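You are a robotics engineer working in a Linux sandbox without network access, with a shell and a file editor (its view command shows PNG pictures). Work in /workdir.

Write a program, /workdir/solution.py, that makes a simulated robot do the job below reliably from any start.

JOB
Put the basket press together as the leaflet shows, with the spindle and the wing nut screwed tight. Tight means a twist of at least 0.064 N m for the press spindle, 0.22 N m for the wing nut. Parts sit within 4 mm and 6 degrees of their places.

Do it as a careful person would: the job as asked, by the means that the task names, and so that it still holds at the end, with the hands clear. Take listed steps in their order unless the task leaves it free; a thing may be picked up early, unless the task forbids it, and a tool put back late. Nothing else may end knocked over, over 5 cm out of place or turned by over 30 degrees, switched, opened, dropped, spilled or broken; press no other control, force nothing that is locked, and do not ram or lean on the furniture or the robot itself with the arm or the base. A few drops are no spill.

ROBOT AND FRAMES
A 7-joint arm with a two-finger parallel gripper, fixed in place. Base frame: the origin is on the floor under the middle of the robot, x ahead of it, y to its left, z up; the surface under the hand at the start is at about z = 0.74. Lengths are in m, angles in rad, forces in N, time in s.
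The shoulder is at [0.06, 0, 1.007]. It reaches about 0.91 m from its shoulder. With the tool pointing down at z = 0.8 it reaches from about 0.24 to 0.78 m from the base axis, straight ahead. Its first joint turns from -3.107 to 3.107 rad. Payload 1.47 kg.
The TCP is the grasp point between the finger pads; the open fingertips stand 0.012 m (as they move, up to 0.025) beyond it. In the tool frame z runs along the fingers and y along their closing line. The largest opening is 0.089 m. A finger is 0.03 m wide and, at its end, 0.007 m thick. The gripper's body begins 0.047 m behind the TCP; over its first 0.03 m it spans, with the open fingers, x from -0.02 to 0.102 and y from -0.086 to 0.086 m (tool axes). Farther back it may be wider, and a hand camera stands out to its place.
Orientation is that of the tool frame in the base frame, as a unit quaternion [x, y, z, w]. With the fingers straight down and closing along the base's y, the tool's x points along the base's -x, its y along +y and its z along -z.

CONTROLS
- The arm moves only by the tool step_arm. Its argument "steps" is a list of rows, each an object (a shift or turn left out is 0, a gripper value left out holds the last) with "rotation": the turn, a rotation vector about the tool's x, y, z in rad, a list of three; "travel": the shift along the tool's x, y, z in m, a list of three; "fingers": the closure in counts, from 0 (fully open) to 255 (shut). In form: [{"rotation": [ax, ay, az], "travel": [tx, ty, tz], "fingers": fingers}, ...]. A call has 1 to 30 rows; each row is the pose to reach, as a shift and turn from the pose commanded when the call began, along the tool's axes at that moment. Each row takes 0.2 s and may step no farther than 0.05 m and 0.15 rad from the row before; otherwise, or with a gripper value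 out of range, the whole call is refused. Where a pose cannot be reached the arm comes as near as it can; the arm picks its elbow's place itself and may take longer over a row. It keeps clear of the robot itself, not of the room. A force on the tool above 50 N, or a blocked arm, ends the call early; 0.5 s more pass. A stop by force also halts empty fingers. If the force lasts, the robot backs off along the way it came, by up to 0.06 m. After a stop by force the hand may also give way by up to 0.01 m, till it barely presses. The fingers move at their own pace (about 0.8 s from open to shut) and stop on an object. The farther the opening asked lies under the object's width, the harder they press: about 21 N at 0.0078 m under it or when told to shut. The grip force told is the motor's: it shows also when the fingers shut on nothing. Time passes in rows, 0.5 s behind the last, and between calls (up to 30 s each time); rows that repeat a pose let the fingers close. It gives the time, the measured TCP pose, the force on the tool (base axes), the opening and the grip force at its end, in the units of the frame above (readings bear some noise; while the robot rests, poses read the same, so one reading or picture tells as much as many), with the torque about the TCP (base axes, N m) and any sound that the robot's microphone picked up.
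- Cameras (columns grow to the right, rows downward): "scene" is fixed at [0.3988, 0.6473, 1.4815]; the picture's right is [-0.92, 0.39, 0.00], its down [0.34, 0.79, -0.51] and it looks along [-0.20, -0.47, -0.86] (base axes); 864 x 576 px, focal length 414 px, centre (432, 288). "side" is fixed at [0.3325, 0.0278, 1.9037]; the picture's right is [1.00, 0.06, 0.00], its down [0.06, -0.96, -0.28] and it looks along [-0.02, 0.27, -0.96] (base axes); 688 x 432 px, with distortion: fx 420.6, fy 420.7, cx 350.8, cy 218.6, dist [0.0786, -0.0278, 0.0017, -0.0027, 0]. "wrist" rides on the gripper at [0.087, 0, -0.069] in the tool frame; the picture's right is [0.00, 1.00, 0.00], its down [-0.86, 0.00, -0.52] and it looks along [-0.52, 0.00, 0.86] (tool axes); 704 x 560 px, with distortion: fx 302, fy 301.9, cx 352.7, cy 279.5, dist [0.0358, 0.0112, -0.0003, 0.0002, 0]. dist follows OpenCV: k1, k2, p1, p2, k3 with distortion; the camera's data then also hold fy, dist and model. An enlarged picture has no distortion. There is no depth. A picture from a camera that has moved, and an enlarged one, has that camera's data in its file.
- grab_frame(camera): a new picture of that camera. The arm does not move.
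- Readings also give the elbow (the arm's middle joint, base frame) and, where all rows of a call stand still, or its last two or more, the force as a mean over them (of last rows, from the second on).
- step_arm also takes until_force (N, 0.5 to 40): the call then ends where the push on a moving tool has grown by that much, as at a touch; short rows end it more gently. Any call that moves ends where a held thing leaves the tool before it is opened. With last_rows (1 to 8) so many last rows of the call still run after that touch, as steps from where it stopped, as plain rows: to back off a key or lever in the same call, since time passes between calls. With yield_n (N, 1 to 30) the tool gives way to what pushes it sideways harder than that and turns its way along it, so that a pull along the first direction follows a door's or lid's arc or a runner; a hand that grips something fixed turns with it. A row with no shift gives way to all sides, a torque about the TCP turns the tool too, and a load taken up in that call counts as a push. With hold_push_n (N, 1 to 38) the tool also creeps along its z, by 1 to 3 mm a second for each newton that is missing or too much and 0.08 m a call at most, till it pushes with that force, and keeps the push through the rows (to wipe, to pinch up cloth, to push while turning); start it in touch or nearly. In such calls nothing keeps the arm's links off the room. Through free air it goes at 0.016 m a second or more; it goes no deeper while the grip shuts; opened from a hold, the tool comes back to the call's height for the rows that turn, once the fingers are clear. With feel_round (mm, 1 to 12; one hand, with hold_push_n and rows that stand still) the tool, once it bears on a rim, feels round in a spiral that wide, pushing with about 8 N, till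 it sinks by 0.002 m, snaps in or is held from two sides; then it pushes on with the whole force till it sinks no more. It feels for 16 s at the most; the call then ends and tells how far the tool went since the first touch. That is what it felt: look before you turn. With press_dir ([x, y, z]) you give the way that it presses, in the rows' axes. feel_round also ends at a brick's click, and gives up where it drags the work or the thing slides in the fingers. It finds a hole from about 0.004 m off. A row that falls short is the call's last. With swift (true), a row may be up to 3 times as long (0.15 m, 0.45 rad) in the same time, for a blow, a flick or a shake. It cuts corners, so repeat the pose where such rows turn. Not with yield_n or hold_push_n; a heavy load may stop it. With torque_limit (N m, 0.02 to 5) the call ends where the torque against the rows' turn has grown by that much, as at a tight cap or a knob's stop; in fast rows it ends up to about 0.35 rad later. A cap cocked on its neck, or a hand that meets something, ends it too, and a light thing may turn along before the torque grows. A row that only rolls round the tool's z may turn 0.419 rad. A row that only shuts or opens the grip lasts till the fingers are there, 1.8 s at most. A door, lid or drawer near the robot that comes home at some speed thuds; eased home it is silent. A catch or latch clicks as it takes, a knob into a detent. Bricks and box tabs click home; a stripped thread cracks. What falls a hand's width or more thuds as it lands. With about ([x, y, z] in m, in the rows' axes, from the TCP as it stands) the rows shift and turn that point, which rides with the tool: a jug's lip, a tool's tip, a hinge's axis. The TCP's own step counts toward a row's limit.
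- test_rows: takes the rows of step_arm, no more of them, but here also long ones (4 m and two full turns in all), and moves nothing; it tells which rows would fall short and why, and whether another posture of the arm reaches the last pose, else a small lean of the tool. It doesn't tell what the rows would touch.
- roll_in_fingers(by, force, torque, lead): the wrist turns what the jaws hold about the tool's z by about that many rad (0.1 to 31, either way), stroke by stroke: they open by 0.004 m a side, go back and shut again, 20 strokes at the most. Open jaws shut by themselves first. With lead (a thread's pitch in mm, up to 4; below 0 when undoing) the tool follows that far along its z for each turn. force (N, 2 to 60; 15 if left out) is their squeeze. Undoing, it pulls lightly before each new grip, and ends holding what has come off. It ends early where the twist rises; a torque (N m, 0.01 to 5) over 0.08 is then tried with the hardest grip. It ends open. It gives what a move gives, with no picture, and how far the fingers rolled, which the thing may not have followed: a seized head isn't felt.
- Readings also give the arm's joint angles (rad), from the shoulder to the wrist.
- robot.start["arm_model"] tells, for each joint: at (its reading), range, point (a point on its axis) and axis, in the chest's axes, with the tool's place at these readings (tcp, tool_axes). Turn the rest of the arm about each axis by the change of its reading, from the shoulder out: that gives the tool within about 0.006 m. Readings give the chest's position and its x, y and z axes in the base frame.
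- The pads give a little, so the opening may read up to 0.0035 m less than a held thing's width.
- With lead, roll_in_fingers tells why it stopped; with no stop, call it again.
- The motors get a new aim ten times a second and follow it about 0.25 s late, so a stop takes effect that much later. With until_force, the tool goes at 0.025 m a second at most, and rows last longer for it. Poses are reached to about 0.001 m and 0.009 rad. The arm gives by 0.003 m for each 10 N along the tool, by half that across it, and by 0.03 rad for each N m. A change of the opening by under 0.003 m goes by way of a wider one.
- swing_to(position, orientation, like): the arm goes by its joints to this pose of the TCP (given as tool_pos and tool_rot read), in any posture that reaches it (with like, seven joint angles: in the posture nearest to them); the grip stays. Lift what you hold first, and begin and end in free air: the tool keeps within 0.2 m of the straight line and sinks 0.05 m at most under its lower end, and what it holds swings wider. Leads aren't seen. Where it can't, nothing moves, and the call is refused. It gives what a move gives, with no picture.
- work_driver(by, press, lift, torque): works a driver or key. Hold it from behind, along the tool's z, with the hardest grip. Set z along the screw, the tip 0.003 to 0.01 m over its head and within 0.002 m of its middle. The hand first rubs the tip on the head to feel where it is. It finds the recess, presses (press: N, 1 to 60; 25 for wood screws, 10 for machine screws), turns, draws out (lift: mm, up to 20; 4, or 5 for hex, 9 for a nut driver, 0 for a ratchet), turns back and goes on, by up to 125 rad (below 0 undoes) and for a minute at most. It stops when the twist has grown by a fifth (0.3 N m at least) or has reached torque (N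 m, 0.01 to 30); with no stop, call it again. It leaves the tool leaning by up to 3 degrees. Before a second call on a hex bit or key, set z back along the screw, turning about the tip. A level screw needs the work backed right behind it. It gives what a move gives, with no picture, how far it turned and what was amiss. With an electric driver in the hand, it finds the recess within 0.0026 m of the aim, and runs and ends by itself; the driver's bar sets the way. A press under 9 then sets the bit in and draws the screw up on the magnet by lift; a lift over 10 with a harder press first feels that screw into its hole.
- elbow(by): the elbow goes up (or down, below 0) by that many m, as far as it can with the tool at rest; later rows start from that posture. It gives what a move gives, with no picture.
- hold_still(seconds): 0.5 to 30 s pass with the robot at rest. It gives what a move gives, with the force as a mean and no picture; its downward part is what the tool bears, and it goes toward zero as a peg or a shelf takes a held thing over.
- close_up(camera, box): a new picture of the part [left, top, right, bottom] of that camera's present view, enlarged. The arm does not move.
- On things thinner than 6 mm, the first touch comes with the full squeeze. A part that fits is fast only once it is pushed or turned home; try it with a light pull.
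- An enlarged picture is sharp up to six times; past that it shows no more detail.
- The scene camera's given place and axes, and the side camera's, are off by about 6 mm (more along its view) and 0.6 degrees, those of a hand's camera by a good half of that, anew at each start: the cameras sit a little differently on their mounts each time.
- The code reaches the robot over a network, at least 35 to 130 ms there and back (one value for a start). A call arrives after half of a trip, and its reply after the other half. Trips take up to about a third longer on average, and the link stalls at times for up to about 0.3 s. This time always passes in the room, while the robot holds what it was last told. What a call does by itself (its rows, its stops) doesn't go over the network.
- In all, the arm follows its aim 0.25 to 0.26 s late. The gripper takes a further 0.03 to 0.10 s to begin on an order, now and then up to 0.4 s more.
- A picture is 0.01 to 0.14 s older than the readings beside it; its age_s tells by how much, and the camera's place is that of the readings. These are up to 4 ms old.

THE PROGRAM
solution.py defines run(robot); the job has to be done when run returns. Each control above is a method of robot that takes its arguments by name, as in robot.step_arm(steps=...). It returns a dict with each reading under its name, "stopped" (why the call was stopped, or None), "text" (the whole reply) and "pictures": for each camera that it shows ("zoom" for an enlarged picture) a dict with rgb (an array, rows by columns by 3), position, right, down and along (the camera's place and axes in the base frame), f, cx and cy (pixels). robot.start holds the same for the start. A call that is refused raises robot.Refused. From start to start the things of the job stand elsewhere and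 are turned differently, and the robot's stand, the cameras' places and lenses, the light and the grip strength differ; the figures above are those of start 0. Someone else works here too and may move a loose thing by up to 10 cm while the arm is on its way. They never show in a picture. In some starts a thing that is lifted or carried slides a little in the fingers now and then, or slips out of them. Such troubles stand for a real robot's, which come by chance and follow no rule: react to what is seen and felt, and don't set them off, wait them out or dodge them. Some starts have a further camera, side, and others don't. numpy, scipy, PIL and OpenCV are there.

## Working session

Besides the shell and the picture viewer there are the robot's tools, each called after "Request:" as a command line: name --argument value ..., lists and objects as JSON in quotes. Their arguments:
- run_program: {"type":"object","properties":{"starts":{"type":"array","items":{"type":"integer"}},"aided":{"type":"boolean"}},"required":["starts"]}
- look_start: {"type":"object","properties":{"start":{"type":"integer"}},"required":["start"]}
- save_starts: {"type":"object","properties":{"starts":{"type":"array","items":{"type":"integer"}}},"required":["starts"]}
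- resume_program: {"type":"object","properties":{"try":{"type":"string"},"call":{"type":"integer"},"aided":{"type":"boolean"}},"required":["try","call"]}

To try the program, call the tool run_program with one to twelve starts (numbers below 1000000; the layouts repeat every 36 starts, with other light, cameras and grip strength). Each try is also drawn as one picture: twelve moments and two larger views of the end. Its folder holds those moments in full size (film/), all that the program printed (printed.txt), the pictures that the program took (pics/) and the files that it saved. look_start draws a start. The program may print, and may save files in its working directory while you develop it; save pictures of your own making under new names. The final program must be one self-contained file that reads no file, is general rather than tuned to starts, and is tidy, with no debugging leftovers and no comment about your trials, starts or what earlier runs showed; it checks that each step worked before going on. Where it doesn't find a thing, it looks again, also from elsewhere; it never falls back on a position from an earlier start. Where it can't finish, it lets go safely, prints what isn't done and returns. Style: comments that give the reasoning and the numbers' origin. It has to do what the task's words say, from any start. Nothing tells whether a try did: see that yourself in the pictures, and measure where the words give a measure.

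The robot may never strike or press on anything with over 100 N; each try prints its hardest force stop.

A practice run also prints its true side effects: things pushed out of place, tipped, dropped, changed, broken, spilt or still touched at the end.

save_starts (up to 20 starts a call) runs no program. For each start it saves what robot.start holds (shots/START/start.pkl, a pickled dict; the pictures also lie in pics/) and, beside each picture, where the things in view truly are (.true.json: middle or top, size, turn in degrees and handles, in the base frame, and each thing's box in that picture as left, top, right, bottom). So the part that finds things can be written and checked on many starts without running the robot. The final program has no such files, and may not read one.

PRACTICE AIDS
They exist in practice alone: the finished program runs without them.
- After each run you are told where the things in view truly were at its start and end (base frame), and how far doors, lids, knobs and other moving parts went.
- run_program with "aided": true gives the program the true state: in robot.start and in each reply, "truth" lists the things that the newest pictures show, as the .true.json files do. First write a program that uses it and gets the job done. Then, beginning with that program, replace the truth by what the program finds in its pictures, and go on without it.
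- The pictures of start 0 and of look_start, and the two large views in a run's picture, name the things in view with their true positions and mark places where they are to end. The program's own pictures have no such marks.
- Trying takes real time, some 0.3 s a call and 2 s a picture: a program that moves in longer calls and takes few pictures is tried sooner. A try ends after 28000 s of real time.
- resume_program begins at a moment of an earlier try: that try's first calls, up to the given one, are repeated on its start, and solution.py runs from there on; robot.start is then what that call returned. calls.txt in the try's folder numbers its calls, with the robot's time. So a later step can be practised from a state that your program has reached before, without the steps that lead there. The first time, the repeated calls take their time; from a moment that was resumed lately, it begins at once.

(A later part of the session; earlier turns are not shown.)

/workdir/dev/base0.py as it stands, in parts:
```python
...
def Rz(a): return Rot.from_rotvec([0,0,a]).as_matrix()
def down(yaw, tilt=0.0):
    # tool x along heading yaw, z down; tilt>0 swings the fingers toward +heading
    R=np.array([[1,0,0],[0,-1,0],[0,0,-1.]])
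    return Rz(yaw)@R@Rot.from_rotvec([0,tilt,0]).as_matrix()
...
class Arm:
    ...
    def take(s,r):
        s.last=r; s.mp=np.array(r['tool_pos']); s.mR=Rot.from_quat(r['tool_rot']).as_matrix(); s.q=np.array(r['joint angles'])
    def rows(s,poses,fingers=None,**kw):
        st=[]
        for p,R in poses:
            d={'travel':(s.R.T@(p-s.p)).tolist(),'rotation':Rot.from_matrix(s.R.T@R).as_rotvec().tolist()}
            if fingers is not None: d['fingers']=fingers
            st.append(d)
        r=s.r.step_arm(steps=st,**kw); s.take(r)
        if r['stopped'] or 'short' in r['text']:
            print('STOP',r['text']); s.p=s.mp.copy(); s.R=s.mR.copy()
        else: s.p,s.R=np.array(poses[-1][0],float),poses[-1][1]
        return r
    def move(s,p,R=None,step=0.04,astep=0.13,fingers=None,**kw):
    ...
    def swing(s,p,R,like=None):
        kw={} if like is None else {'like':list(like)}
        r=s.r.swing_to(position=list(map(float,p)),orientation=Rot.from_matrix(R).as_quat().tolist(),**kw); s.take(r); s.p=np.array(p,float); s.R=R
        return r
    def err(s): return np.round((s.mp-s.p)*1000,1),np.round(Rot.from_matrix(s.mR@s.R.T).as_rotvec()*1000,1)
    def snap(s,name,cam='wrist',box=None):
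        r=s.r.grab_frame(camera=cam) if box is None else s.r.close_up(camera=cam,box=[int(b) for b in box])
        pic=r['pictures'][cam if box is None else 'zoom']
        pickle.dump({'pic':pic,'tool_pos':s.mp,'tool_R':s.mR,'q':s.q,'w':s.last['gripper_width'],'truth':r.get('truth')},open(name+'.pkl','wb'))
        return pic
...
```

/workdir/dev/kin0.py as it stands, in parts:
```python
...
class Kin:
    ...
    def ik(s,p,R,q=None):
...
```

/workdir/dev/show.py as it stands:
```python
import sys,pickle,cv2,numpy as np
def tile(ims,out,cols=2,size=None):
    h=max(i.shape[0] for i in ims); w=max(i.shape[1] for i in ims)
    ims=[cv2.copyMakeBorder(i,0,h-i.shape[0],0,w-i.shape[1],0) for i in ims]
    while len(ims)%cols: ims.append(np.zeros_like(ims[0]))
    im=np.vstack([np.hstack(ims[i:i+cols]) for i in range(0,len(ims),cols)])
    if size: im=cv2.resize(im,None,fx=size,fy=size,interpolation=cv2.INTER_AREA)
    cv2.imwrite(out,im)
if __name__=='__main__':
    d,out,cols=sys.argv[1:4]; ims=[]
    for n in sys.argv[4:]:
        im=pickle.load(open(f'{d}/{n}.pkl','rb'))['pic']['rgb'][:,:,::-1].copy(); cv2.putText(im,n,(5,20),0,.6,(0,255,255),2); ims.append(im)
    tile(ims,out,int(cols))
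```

View /workdir/dev/a.jpg

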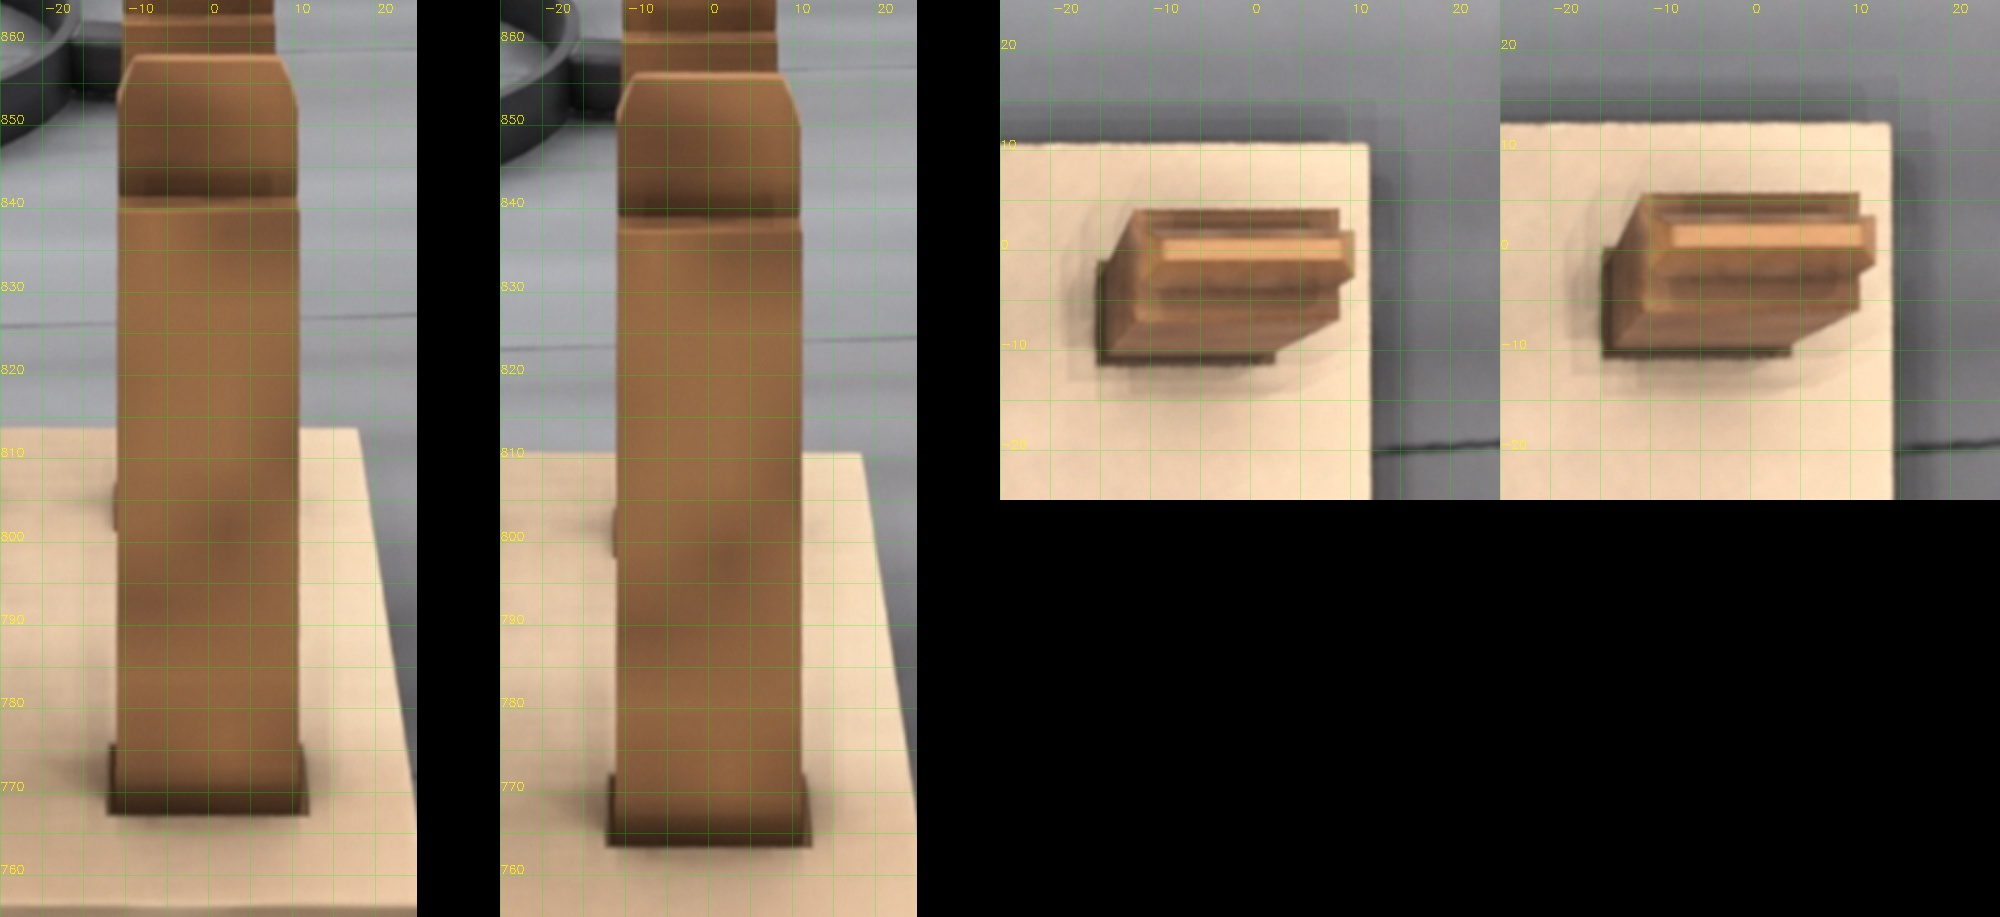

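View /workdir/dev/b.jpg

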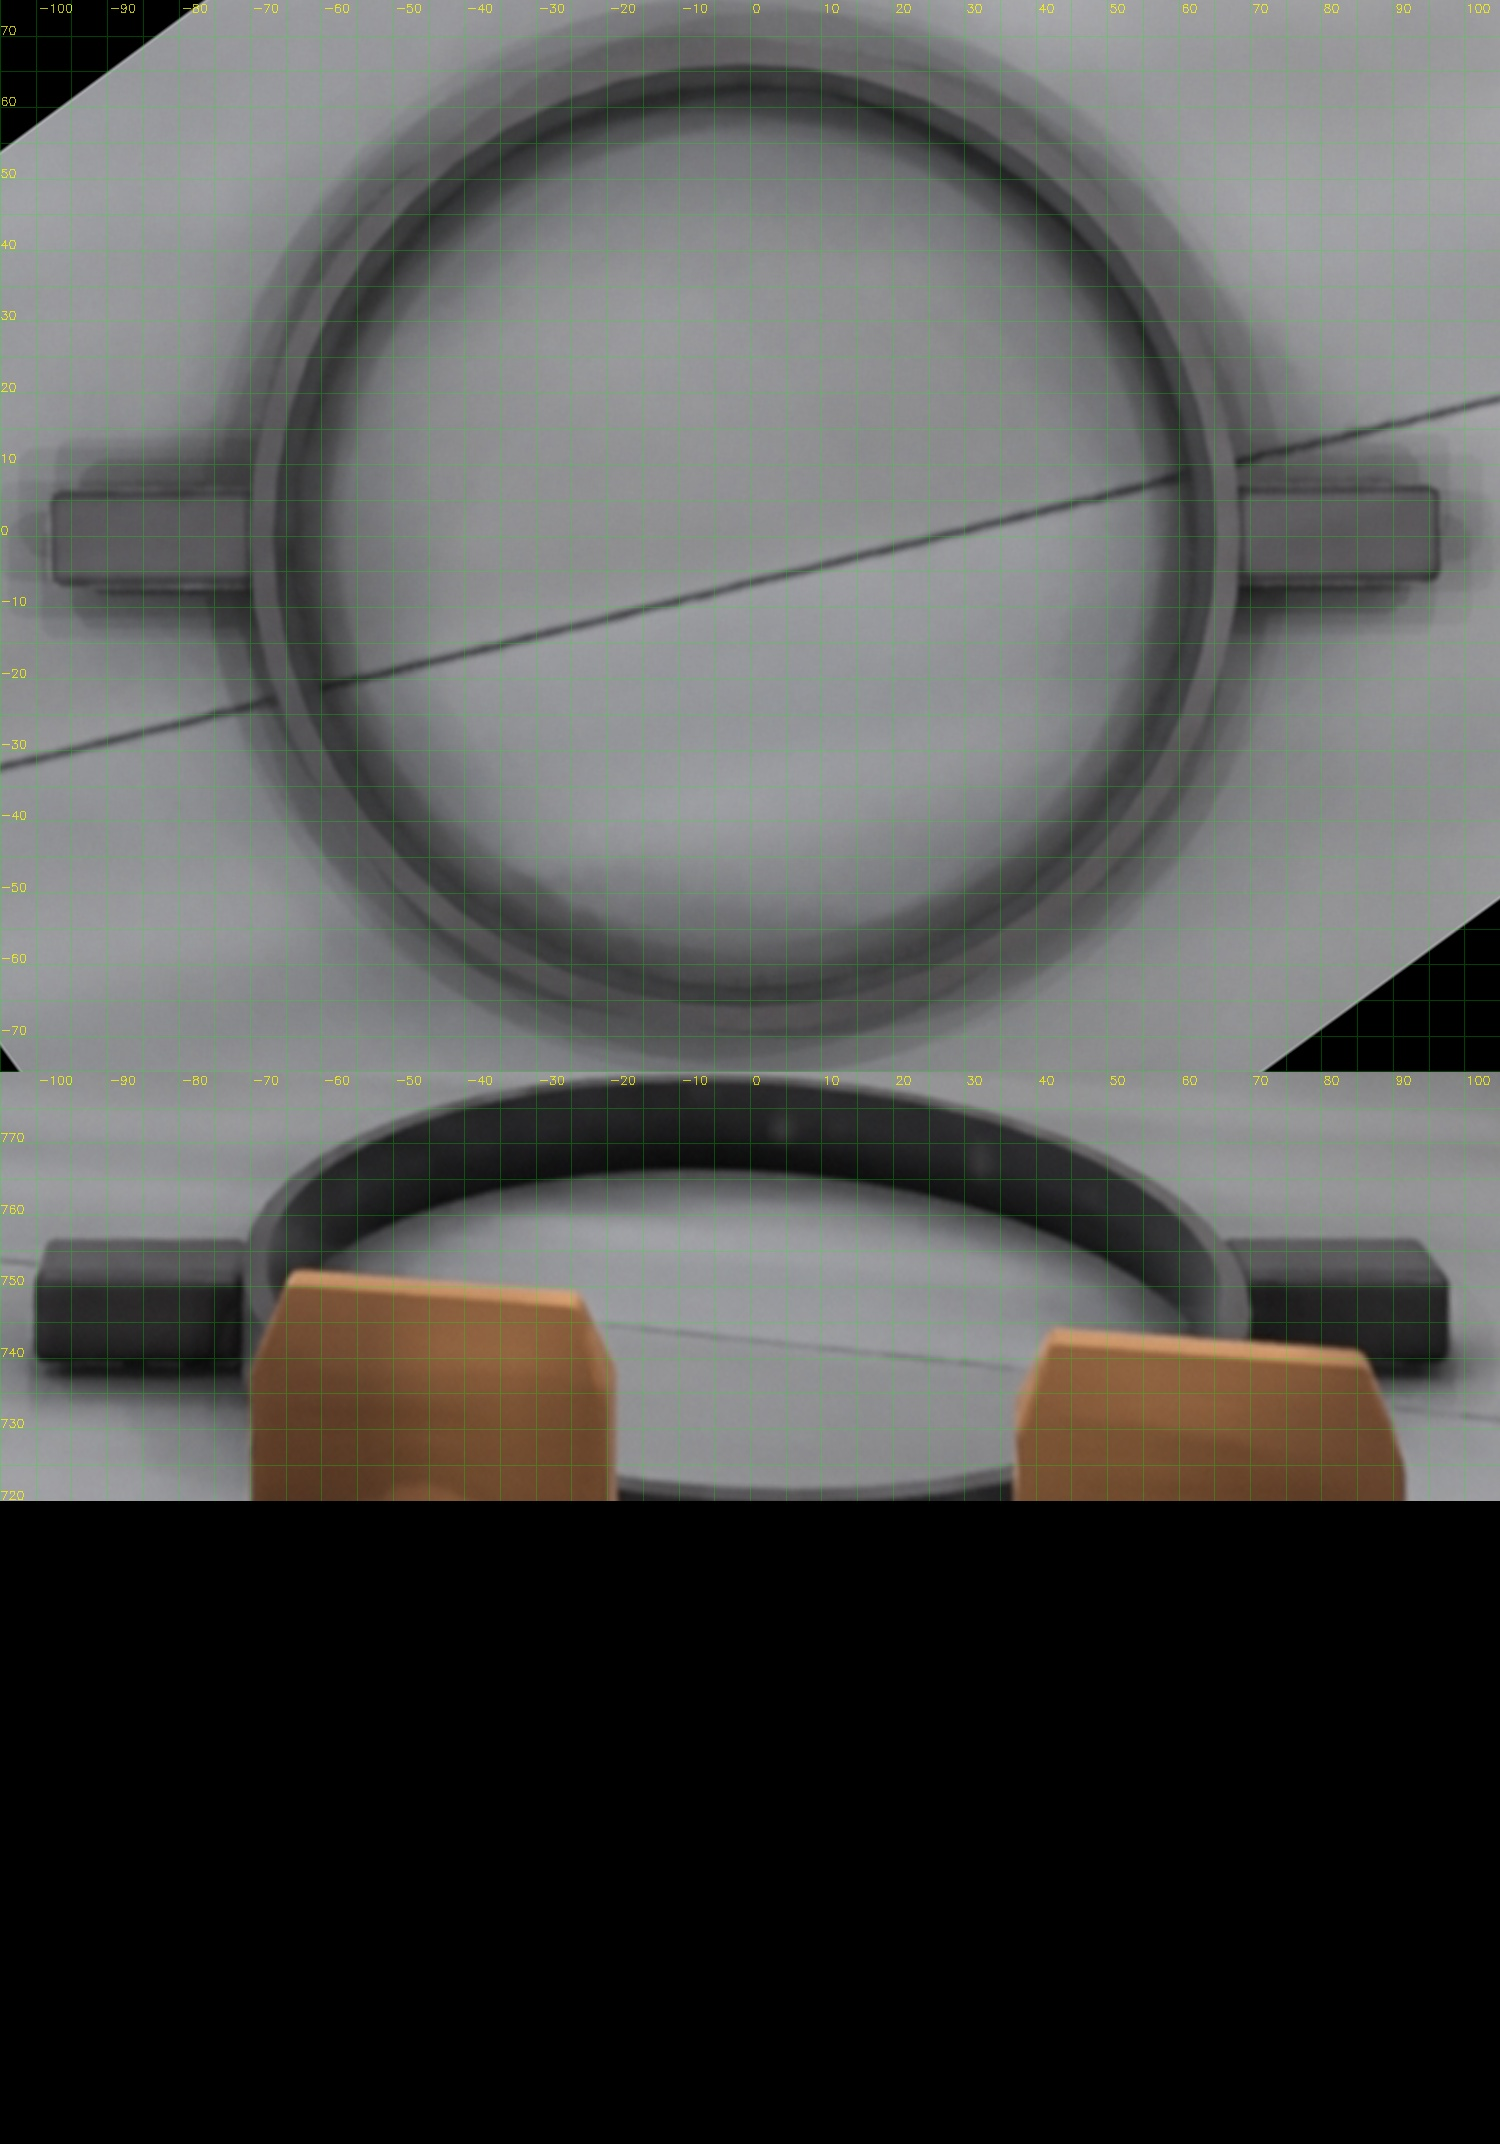

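```bash
cd /workdir; cat > dev/e2.py <<'E'
def brief(r): return ' | '.join(l for l in r['text'].split('\n') if not l.startswith(('chest','elbow','joint','tool_rot')))
def settle(a,p,R,n=3):
    for i in range(n):
        a.rows([(a.p+(p-a.mp),R@a.mR.T@a.R)]); print('   settle',np.round((a.mp-p)*1000,1),np.round(Rot.from_matrix(a.mR@R.T).as_rotvec()*1000,1))
def run(robot):
    a=Arm(robot); K=Kin(robot.start)
    p=np.array([0.45,0.15,1.0]);R=down(0.1)
    a.swing(p,R,like=K.ik(p,R)[0]); print(a.err())
    a.take(robot.hold_still(seconds=1)); print('still',a.err())
    a.rows([(p,R)]); print('same',a.err())
    a.rows([(p,R)]); print('same',a.err())
    for d in ([.03,0,0],[.06,0,0],[.06,0,-.03],[.06,0,-.032],[.06,0,-.034],[.06,0.0005,-.034],[.06,0.001,-.034],[.06,0.0015,-.034],[0,0,0]):
        a.move(p+d); e=a.err(); a.rows([(a.p,a.R)]); print(d,e,a.err())
    settle(a,p,R)
    for c in (0,50,100,130,160,190,205,220,240,255):
        r=a.rows([(a.p,a.R)],fingers=c); print(c,r['gripper_width'],r['grip_force'],r['t'])
        if c in (0,130,220,255): a.snap('fing%d'%c,box=[0,0,704,560])
    def z(name,cam):
        ref=robot.start['pictures'][cam]; pt=a.mp+[0,0,.07]
        d=pt-ref['position']; zz=d@ref['along']; u=ref['cx']+ref['f']*(d@ref['right'])/zz; v=ref['cy']+ref['f']*(d@ref['down'])/zz; h=ref['f']*.15/zz
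        a.snap(name,cam,[max(0,u-h),max(0,v-h),u+h,v+h])
    ref=robot.start['pictures']['scene']; p=np.array([0.45,-0.05,1.15]); dv=ref['position']-p; hv=np.arctan2(dv[1],dv[0])
    for nm,yaw,c in (('hA',hv+np.pi/2,255),('hB',hv+np.pi,0),('hC',hv+np.pi,150),('hD',hv+np.pi,220)):
        a.move(p,down(yaw),fingers=c); a.rows([(a.p,a.R)]); z(nm,'scene')
    # stave
    a.move([.45,.15,1.0],down(np.radians(-94)),fingers=170)
    s=np.array([.4455,.2243]); R=down(np.radians(-94))
    a.move([*s,.9],R); settle(a,np.r_[s,.9],R,2); a.snap('above',box=[0,0,704,560])
    r=a.move(a.p+[0,0,-.06],step=.02); print(brief(r))
    r=a.rows([(a.p,a.R)],fingers=255); print(brief(r))
    a.snap('grip',box=[0,0,704,560])
    r=a.move(a.p+[0,0,.09],step=.02); print(brief(r))
    print(brief(robot.hold_still(seconds=1)))
    a.snap('held',box=[0,0,704,560]); z('heldS','scene')
    pan=np.array([.4989,.047]); yaw=-2.8569+np.radians(180)
    t=pan+.062*np.array([np.cos(yaw),np.sin(yaw)]); R=down(yaw-np.pi/2)
    a.move([*t,.93],R); a.move([*t,.907]); settle(a,np.r_[t,.907],R,2)
    a.snap('pre',box=[0,0,704,560]); a.snap('prez',box=[250,200,450,400])
    r=a.move(a.p+[0,0,-.032],step=.004,until_force=4); print(brief(r))
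    a.snap('in',box=[0,0,704,560])
    r=a.rows([(a.p,a.R)],fingers=200); print(brief(r))
    r=a.move(a.p+[0,0,.07],step=.02); print(brief(r))
    a.snap('after',box=[0,0,704,560])
E
cat dev/base0.py dev/kin0.py dev/e2.py > solution.py
cat > dev/last.sh <<'E'
d=$(ls -d /workdir/runs/* | tail -1); echo $d; cat $d/printed.txt | cut -c1-${1:-300}
E
```

```text
(no output)
```

Request:
run_program --starts '[23]'

```text
start 23: the program ran to its end; ended at 68 s after 75 calls; force stops 0; side effects: none; picture: runs/006_start23/film.png
truly, at the start (base frame, m): press pan middle [0.491, 0.046, 0.773], turned -73.0 degrees; oak stave middle [0.461, 0.454, 0.801], turned -94.0 degrees; oak stave middle [0.458, 0.409, 0.801], turned -94.0 degrees; oak stave middle [0.455, 0.363, 0.801], turned -94.0 degrees; oak stave middle [0.452, 0.317, 0.801], turned -94.0 degrees; oak stave middle [0.449, 0.271, 0.801], turned -94.0 degrees; oak stave middle [0.446, 0.225, 0.801], turned -94.0 degrees; oak stave middle [0.525, 0.45, 0.801], turned -94.0 degrees; oak stave middle [0.522, 0.404, 0.801], turned -94.0 degrees; oak stave middle [0.519, 0.359, 0.801], turned -94.0 degrees; oak stave middle [0.516, 0.313, 0.801], turned -94.0 degrees; oak stave middle [0.513, 0.267, 0.801], turned -94.0 degrees; oak stave middle [0.51, 0.221, 0.801], turned -94.0 degrees; press hoop middle [0.763, 0.297, 0.747], turned 76.0 degrees; drain disc middle [0.656, -0.352, 0.752], turned 163.0 degrees; press follower middle [0.667, -0.198, 0.777], turned -100.0 degrees
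truly, at the end (base frame, m): press pan middle [0.491, 0.046, 0.773], turned -73.0 degrees; oak stave middle [0.461, 0.454, 0.801], turned -94.0 degrees; oak stave middle [0.458, 0.409, 0.801], turned -94.0 degrees; oak stave middle [0.455, 0.363, 0.801], turned -94.0 degrees; oak stave middle [0.452, 0.317, 0.801], turned -94.0 degrees; oak stave middle [0.449, 0.271, 0.801], turned -94.0 degrees; oak stave middle [0.559, 0.065, 0.84], turned -74.0 degrees; oak stave middle [0.525, 0.45, 0.801], turned -94.0 degrees; oak stave middle [0.522, 0.404, 0.801], turned -94.0 degrees; oak stave middle [0.519, 0.359, 0.801], turned -94.0 degrees; oak stave middle [0.516, 0.313, 0.801], turned -94.0 degrees; oak stave middle [0.513, 0.267, 0.801], turned -94.0 degrees; oak stave middle [0.51, 0.221, 0.801], turned -94.0 degrees; press hoop middle [0.763, 0.297, 0.747], turned 76.0 degrees; drain disc middle [0.656, -0.352, 0.752], turned 163.0 degrees; press follower middle [0.667, -0.198, 0.777], turned -100.0 degrees
[-0.1,  2. ,  0. ]))
[0, 0, 0] (array([ 0.6, -0.6, -3.1]), array([0., 0., 0.])) (array([ 0.6, -0.5, -2.8]), array([-0.1,  2. ,  0. ]))
   settle [0.6 0.4 1.7] [0. 0. 0.]
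   settle [-0.5  0.   0. ] [-0.1  2.   0. ]
   settle [-0.4  0.1  0.2] [-0.1  2.   0. ]
0 0.0886 0.1 24.1
50 0.0721 0.2 25.2
100 0.0538 0.1 26.2
130 0.044 0.0 27.1
160 0.0325 0.0 28.2
190 0.0225 0.0 29.2
205 0.0177 0.1 30.1
220 0.012 0.0 31.1
240 0.0058 0.0 32.2
255 0.0 18.7 33.1
   settle [-0.4 -0.7  0.1] [ 2.7 -2.9 -5.2]
   settle [ 0.6 -0.1  1.2] [0.1 2.8 3.3]
t: 54.3 | tool_pos: [0.4454, 0.2242, 0.84] | wrist_force: [0.3, -0.1, 1.0] | moment: [-0.04, 0.03, 0.02] | gripper_width: 0.0297 | grip_force: 0.1
t: 55.5 | tool_pos: [0.445, 0.224, 0.8399] | wrist_force: [0.4, 0.5, -0.7] | mean force: [-0.05, -0.11, -0.07] | moment: [0.01, -0.04, -0.04] | gripper_width: 0.012 | grip_force: 23.5
t: 57.2 | tool_pos: [0.446, 0.2234, 0.93] | wrist_force: [-0.2, 0.6, -1.1] | moment: [-0.05, 0.01, -0.04] | gripper_width: 0.012 | grip_force: 23.2
t: 58.7 | tool_pos: [0.446, 0.2235, 0.9303] | wrist_force: [-0.4, -0.8, -0.5] | mean force: [0.19, -0.04, -0.28] | moment: [-0.01, 0.0, 0.0] | gripper_width: 0.012 | grip_force: 23.2
   settle [-1.3  0.6 -0.3] [-1.2 -1.6 -0.9]
   settle [ 0.5 -0.   0.7] [-1.2 -1.6 -0.9]
STOP t: 65.5
tool_pos: [0.5585, 0.0648, 0.8789]
tool_rot: [0.8, -0.6, 0.0, -0.001]
wrist_force: [0.5, 0.5, 0.6]
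moment: [0.04, 0.05, 0.02]
gripper_width: 0.012
grip_force: 23.4
joint angles: [-0.005, 0.213, 0.14, 2.047, -0.038, 0.885, 1.445]
elbow: [0.1726, 0.0045, 1.2803]
joints allow a turn about the tool's z of: [1.571, -5.061]
chest position: [0.0, -0.0, 1.0068]
chest axes: [[1.0, 0.0, 0.0], [0.0, 1.0, 0.0], [0.0, 0.0, 1.0]]
stopped in row 9: the force on the tool changed by as much as was asked; the commanded pose now lies on the row's line, as far along as the tool got
t: 65.5 | tool_pos: [0.5585, 0.0648, 0.8789] | wrist_force: [0.5, 0.5, 0.6] | moment: [0.04, 0.05, 0.02] | gripper_width: 0.012 | grip_force: 23.4 | stopped in row 9: the force on the tool changed by as much as was asked; the commanded pose now lies on the row's line, as far along as the tool got
t: 66.5 | tool_pos: [0.5583, 0.065, 0.8787] | wrist_force: [0.6, -0.2, 0.1] | mean force: [-0.14, -0.04, -0.11] | moment: [-0.07, -0.02, 0.01] | gripper_width: 0.0186 | grip_force: 0.0
t: 67.9 | tool_pos: [0.5587, 0.0647, 0.9497] | wrist_force: [0.1, 0.6, -0.2] | moment: [-0.03, 0.02, 0.05] | gripper_width: 0.0186 | grip_force: 0.1
```

```bash
cd /workdir; d=$(ls -d runs/* | tail -1); python3 dev/show.py $d dev/a.jpg 3 fing0 fing130 fing220 fing255 grip held;  python3 dev/show.py $d dev/b.jpg 2 hA hB hC hD;  python3 dev/show.py $d dev/c.jpg 2 pre prez in after
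```

```text
(no output)
```

```bash
cd /workdir; head -16 runs/006_start23/printed.txt
```

```text
(array([ 0. , -0.1, -0.6]), array([-0.2,  4. , -4. ]))
still (array([ 0. ,  0.2, -0.5]), array([-0.2,  4. , -2. ]))
same (array([ 0. ,  0.2, -0.5]), array([-0.2,  4. , -2. ]))
same (array([ 0. ,  0.2, -0.5]), array([-0.2,  4. , -2. ]))
[0.03, 0, 0] (array([ 0.4, -1.7, -0.1]), array([-0.2,  4. ,  0. ])) (array([ 0.1, -1.7, -0.1]), array([-0.1,  2. ,  0. ]))
[0.06, 0, 0] (array([ 1.1, -1.8,  1.2]), array([-0.2,  4. ,  0. ])) (array([ 0.7, -1.8,  0.9]), array([-0.1,  2. ,  0. ]))
[0.06, 0, -0.03] (array([ 0.8, -1.5,  0.3]), array([-0.1,  2. ,  0. ])) (array([ 0.7, -1.2,  0.6]), array([-0.1,  2. ,  0. ]))
[0.06, 0, -0.032] (array([ 0.5, -1.1,  0.3]), array([-0.1,  2. ,  0. ])) (array([ 0.5, -1.1,  0.6]), array([-0.1,  2. ,  0. ]))
[0.06, 0, -0.034] (array([ 0.5, -1.1,  0.3]), array([-0.1,  2. ,  0. ])) (array([ 0.5, -1.1,  0.6]), array([-0.1,  2. ,  0. ]))
[0.06, 0.0005, -0.034] (array([ 0.1, -0.6,  0.8]), array([-0.1,  2. ,  0. ])) (array([ 0.1, -0.7,  0.8]), array([-0.1,  2. ,  0. ]))
[0.06, 0.001, -0.034] (array([ 0.1, -1.2,  0.8]), array([-0.1,  2. ,  0. ])) (array([ 0.1, -1.2,  0.8]), array([-0.1,  2. ,  0. ]))
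[0.06, 0.0015, -0.034] (array([-0.3, -0.4, -0.4]), array([-0.1,  2. ,  0. ])) (array([-0.3, -0.5, -0.1]), array([-0.1,  2. ,  0. ]))
[0, 0, 0] (array([ 0.6, -0.6, -3.1]), array([0., 0., 0.])) (array([ 0.6, -0.5, -2.8]), array([-0.1,  2. ,  0. ]))
   settle [0.6 0.4 1.7] [0. 0. 0.]
   settle [-0.5  0.   0. ] [-0.1  2.   0. ]
   settle [-0.4  0.1  0.2] [-0.1  2.   0. ]
```

View /workdir/dev/a.jpg

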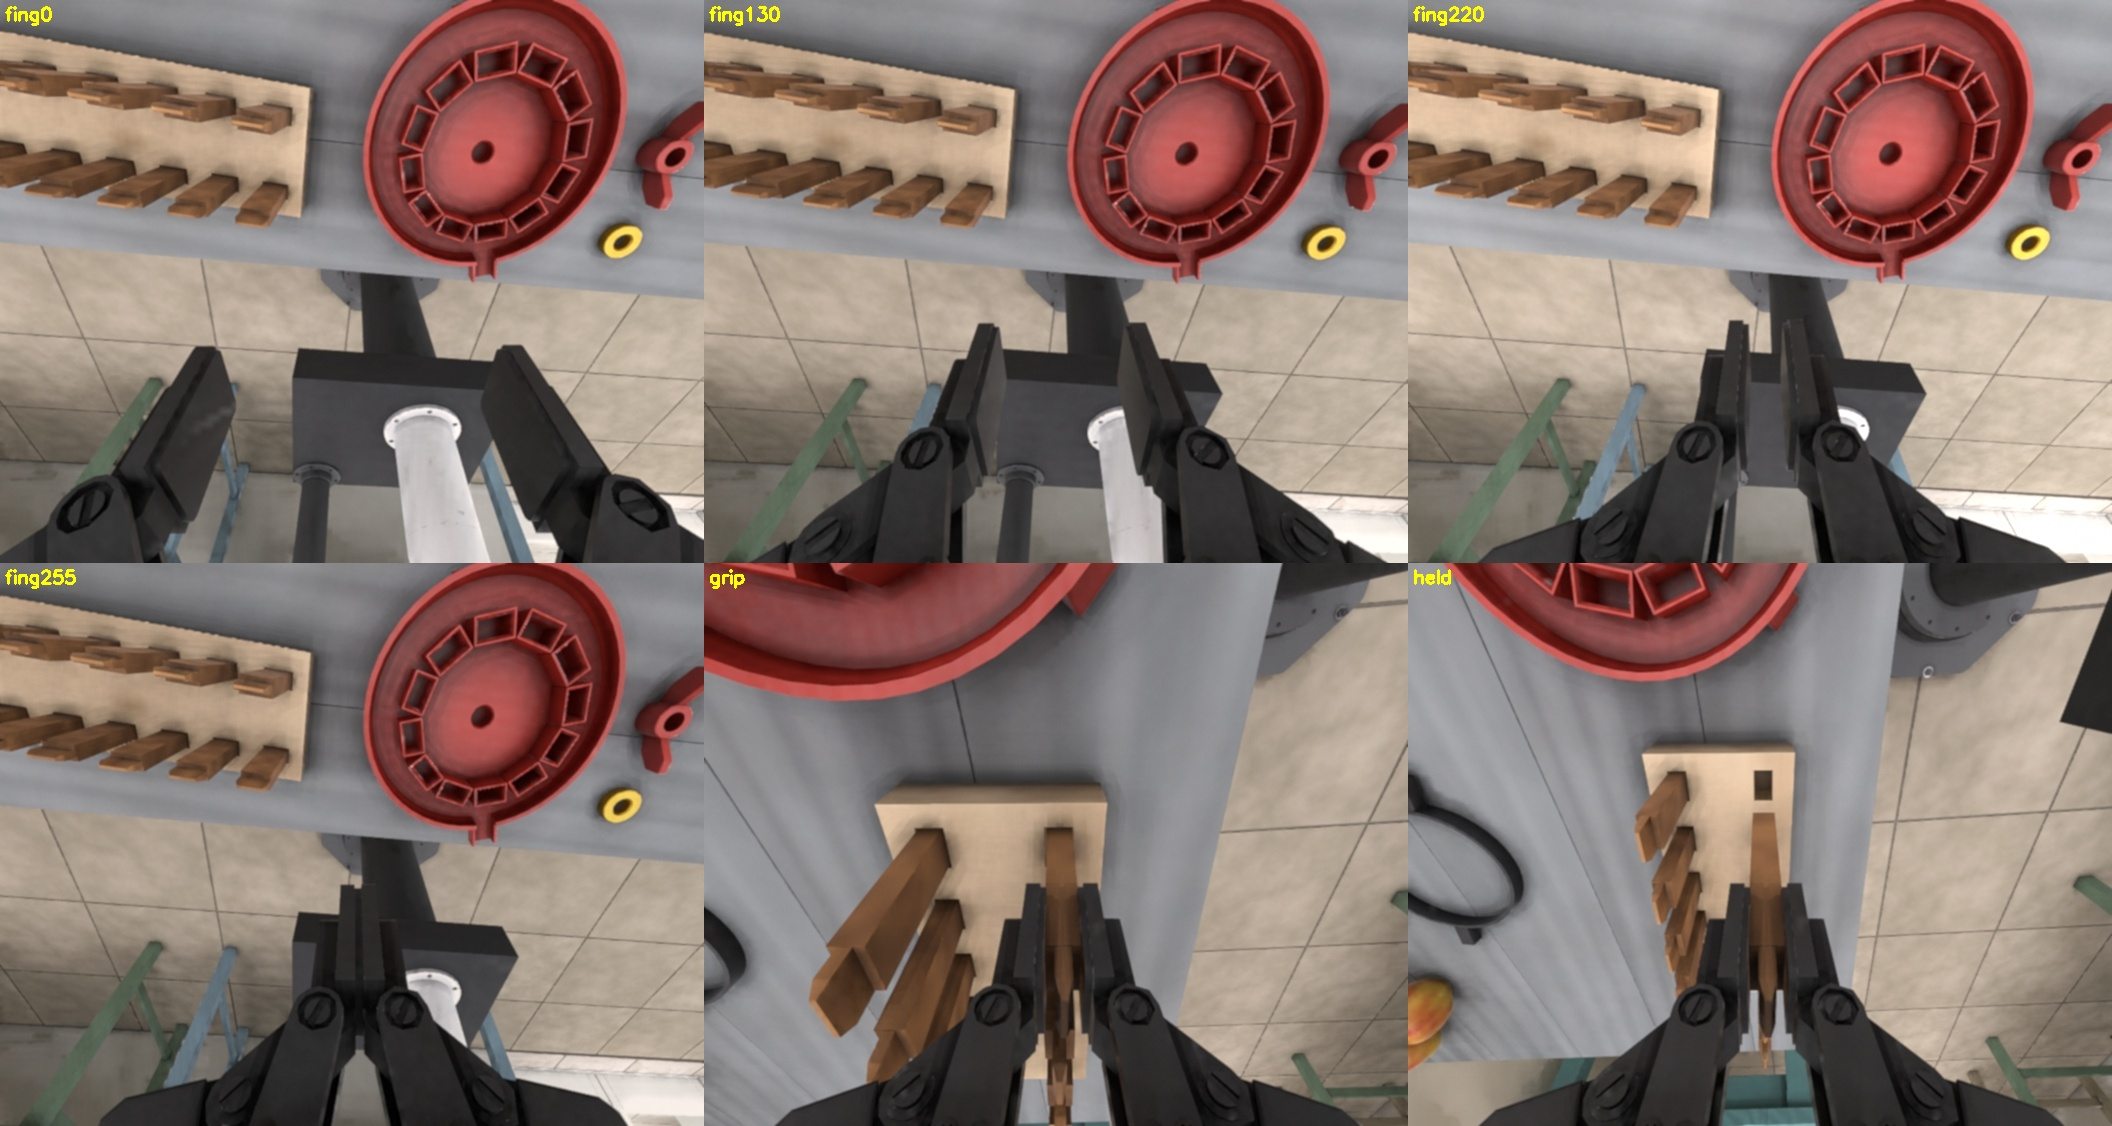

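View /workdir/dev/b.jpg

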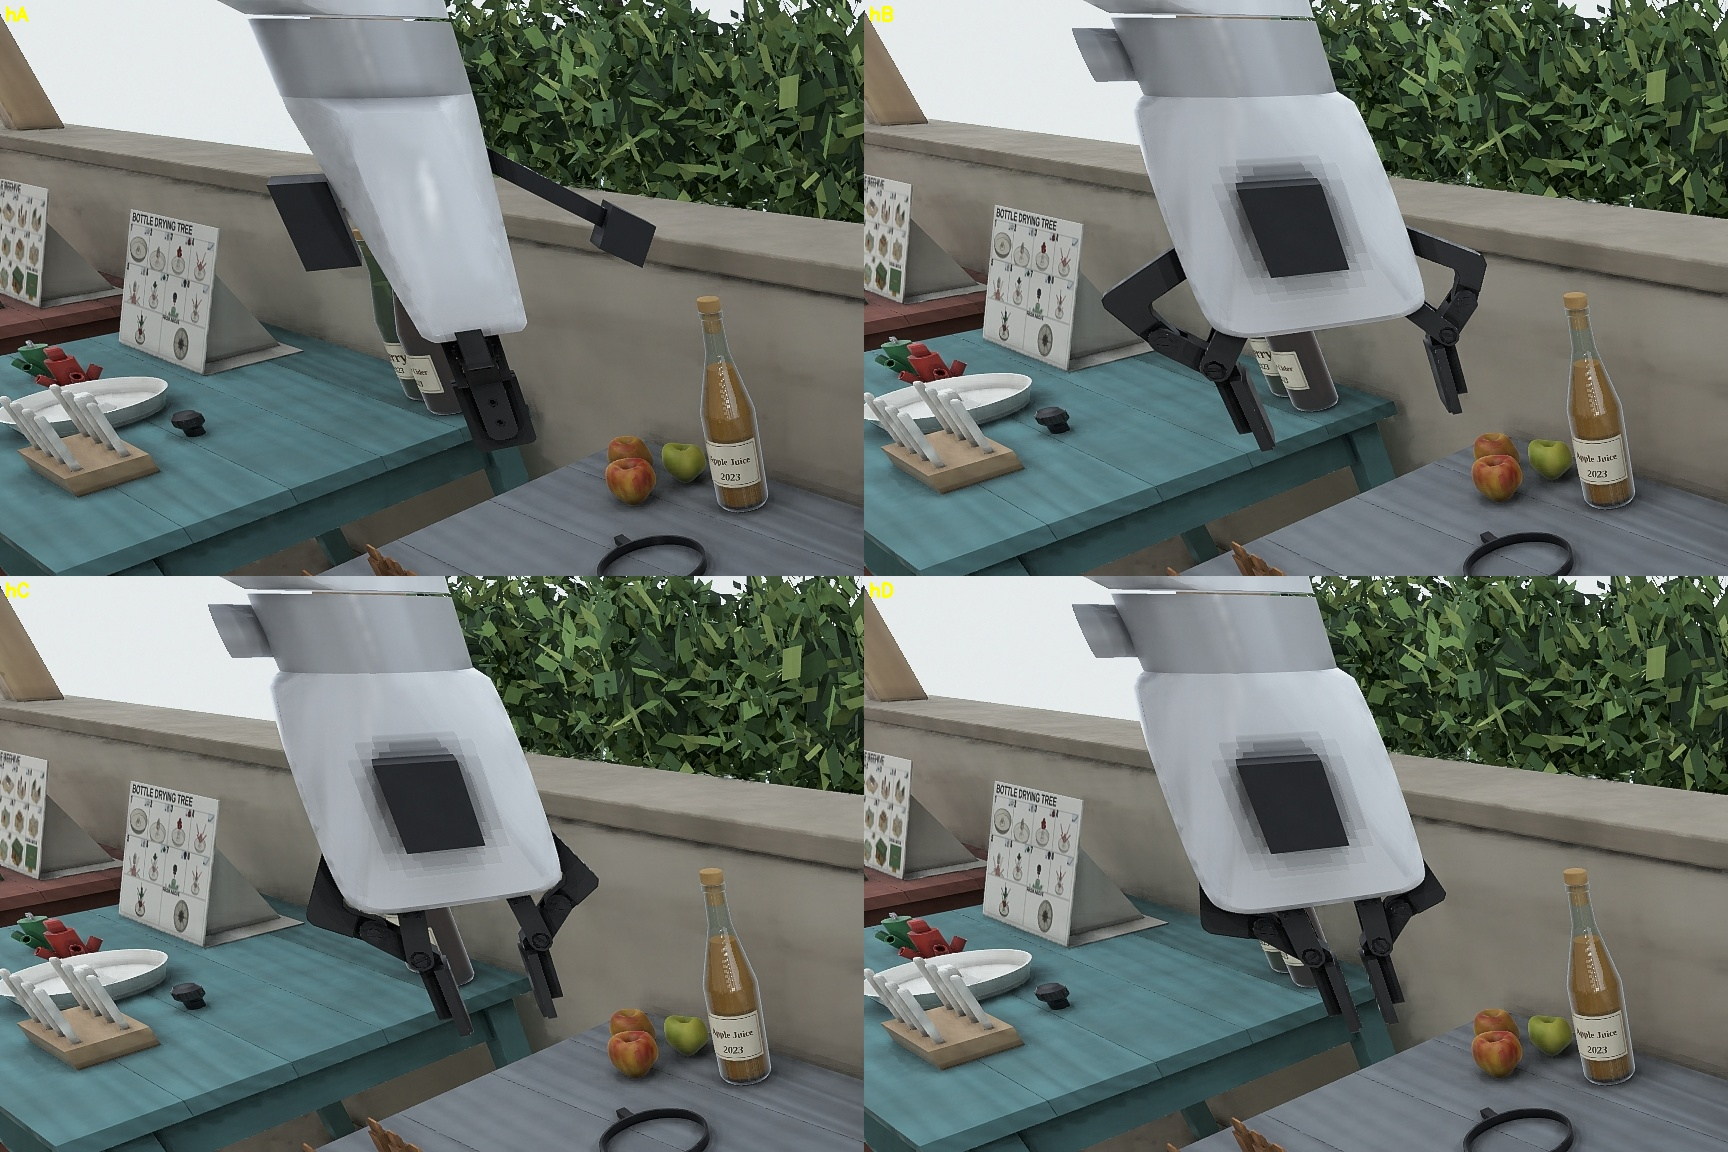

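View /workdir/dev/c.jpg

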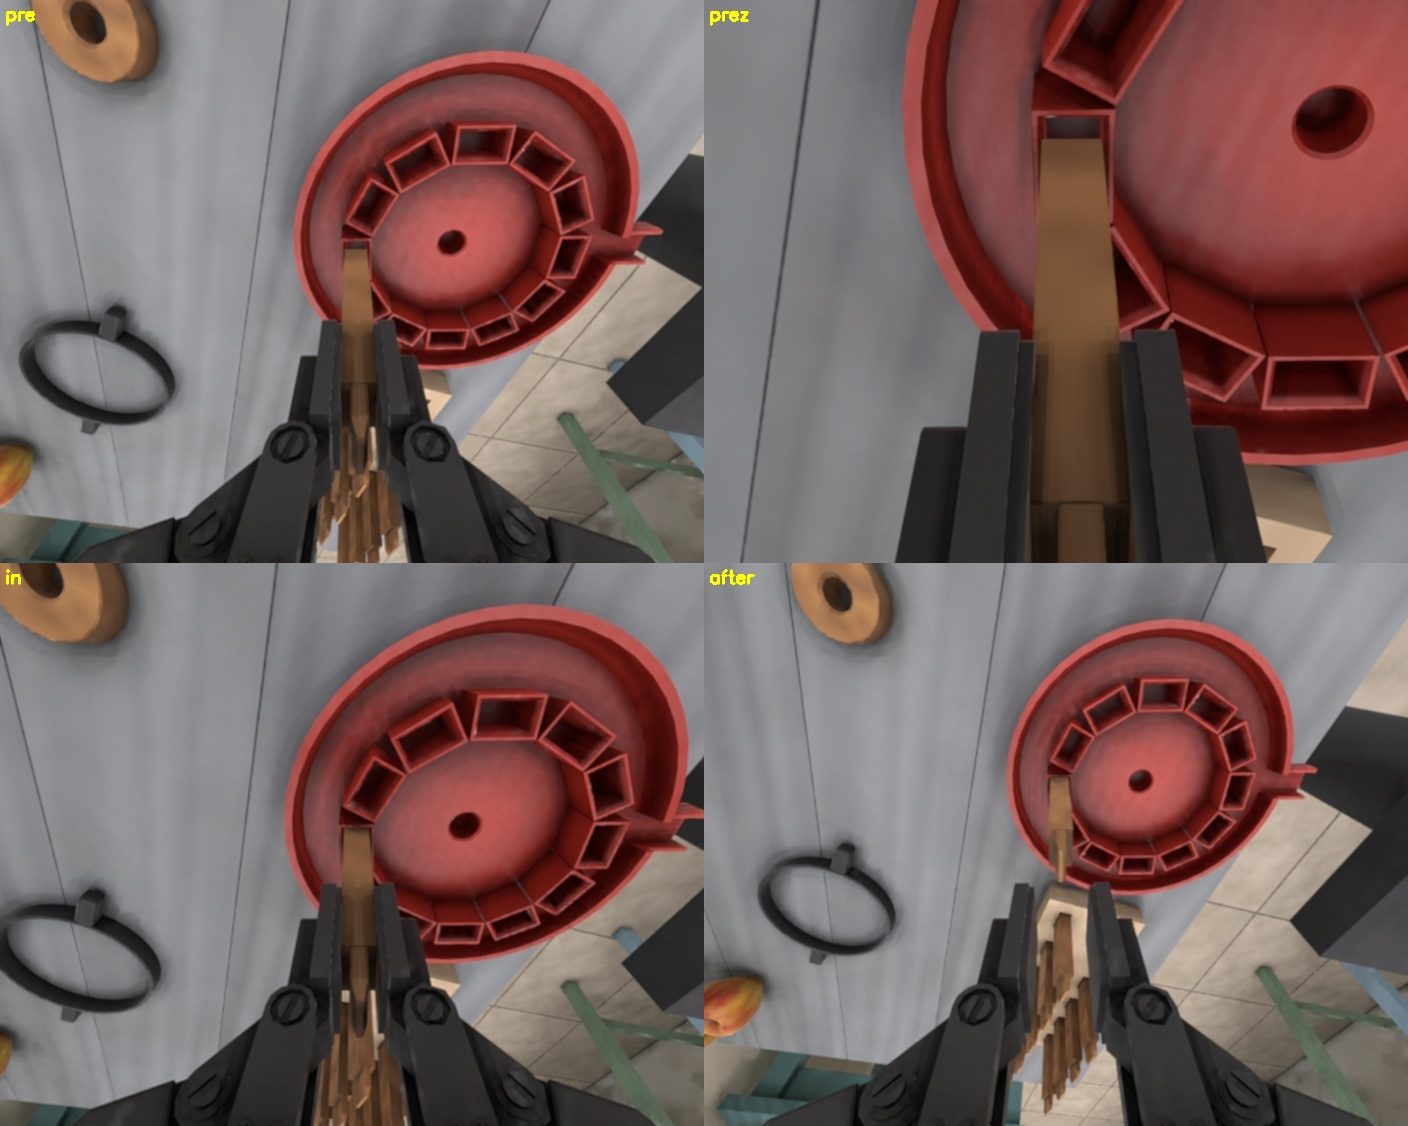

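```bash
cd /workdir; cat > dev/h.py <<'E'
def brief(r): return ' | '.join(l for l in r['text'].split('\n') if not l.startswith(('chest','elbow','joint','tool_rot')))
def settle(a,p,R,n=3,tol=.0005):
    for i in range(n):
        if np.linalg.norm((p-a.mp)[:2])<tol: break
        a.rows([(a.p+(p-a.mp)*.8,a.R)])
def cnt(w): return int(np.clip(round(255*(1-w/.089)),0,255))
FULL=[0,0,704,560]; MID=[200,150,500,450]
def pick(a,name,xy,z,yaw,w,safe=.99,tilt=0):
    R=down(yaw,tilt); a.move([*a.p[:2],max(a.p[2],safe)]); a.move([*xy,max(a.p[2],safe)],R,fingers=cnt(w)); a.move([*xy,z+.02]); a.move([*xy,z],step=.01); settle(a,np.r_[xy,z],R)
    r=a.rows([(a.p,a.R)],fingers=255); print(name,'grip',brief(r)); off=a.mp-np.r_[xy,z]
    a.move([*xy,z+.05],step=.015); print(name,'lift',brief(a.r.hold_still(seconds=1.5))); a.snap(name+'_held',box=FULL)
    return off
def put(a,name,xy,z,depth,yaw,w,safe=.99,f=4):
    R=down(yaw); a.move([*a.p[:2],max(a.p[2],safe)]); a.move([*xy,max(a.p[2],safe)],R); a.move([*xy,z],step=.02); settle(a,np.r_[xy,z],R); a.snap(name+'_pre',box=FULL)
    r=a.move(a.p+[0,0,-depth],step=.005,until_force=f); print(name,'down',brief(r))
    if w: r=a.rows([(a.p,a.R)],fingers=cnt(w)); a.move(a.p+[0,0,.06],step=.02); a.snap(name+'_after',box=FULL)
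E
sed -i "s/print('STOP',r\['text'\]); //" dev/base0.py
cat > dev/e3.py <<'E'
def run(robot):
    a=Arm(robot); K=Kin(robot.start)
    p=np.array([0.5,-0.1,1.0]);R=down(0)
    a.swing(p,R,like=K.ik(p,R)[0])
    pan=np.array([.4989,.047])
    o=pick(a,'disc',[.6551,-.3534],.746+.025,-.5,.05)
    put(a,'disc',pan+Rz(.5)[:2,:2]@o[:2],.785+.031+.03,.04,0,.045)
    o=pick(a,'fol',[.6668,-.1993],.814+.005,0,.06)
    put(a,'fol',pan+o[:2],.809+.079+.01,.02,0,.06)
    o=pick(a,'sp',[.4487,-.3519],.94-.005,0,.04,safe=1.0)
    put(a,'sp',pan+o[:2],.883+.195+.005,.13,0,0,safe=1.09)
    print(a.last['text'])
    for i in range(4):
        r=robot.roll_in_fingers(by=12.6,force=15,torque=.07,lead=3); a.take(r); print(r['text'])
        a.snap('sp%d'%i,box=FULL)
E
cat dev/base0.py dev/kin0.py dev/h.py dev/e3.py > solution.py
```

```text
(no output)
```

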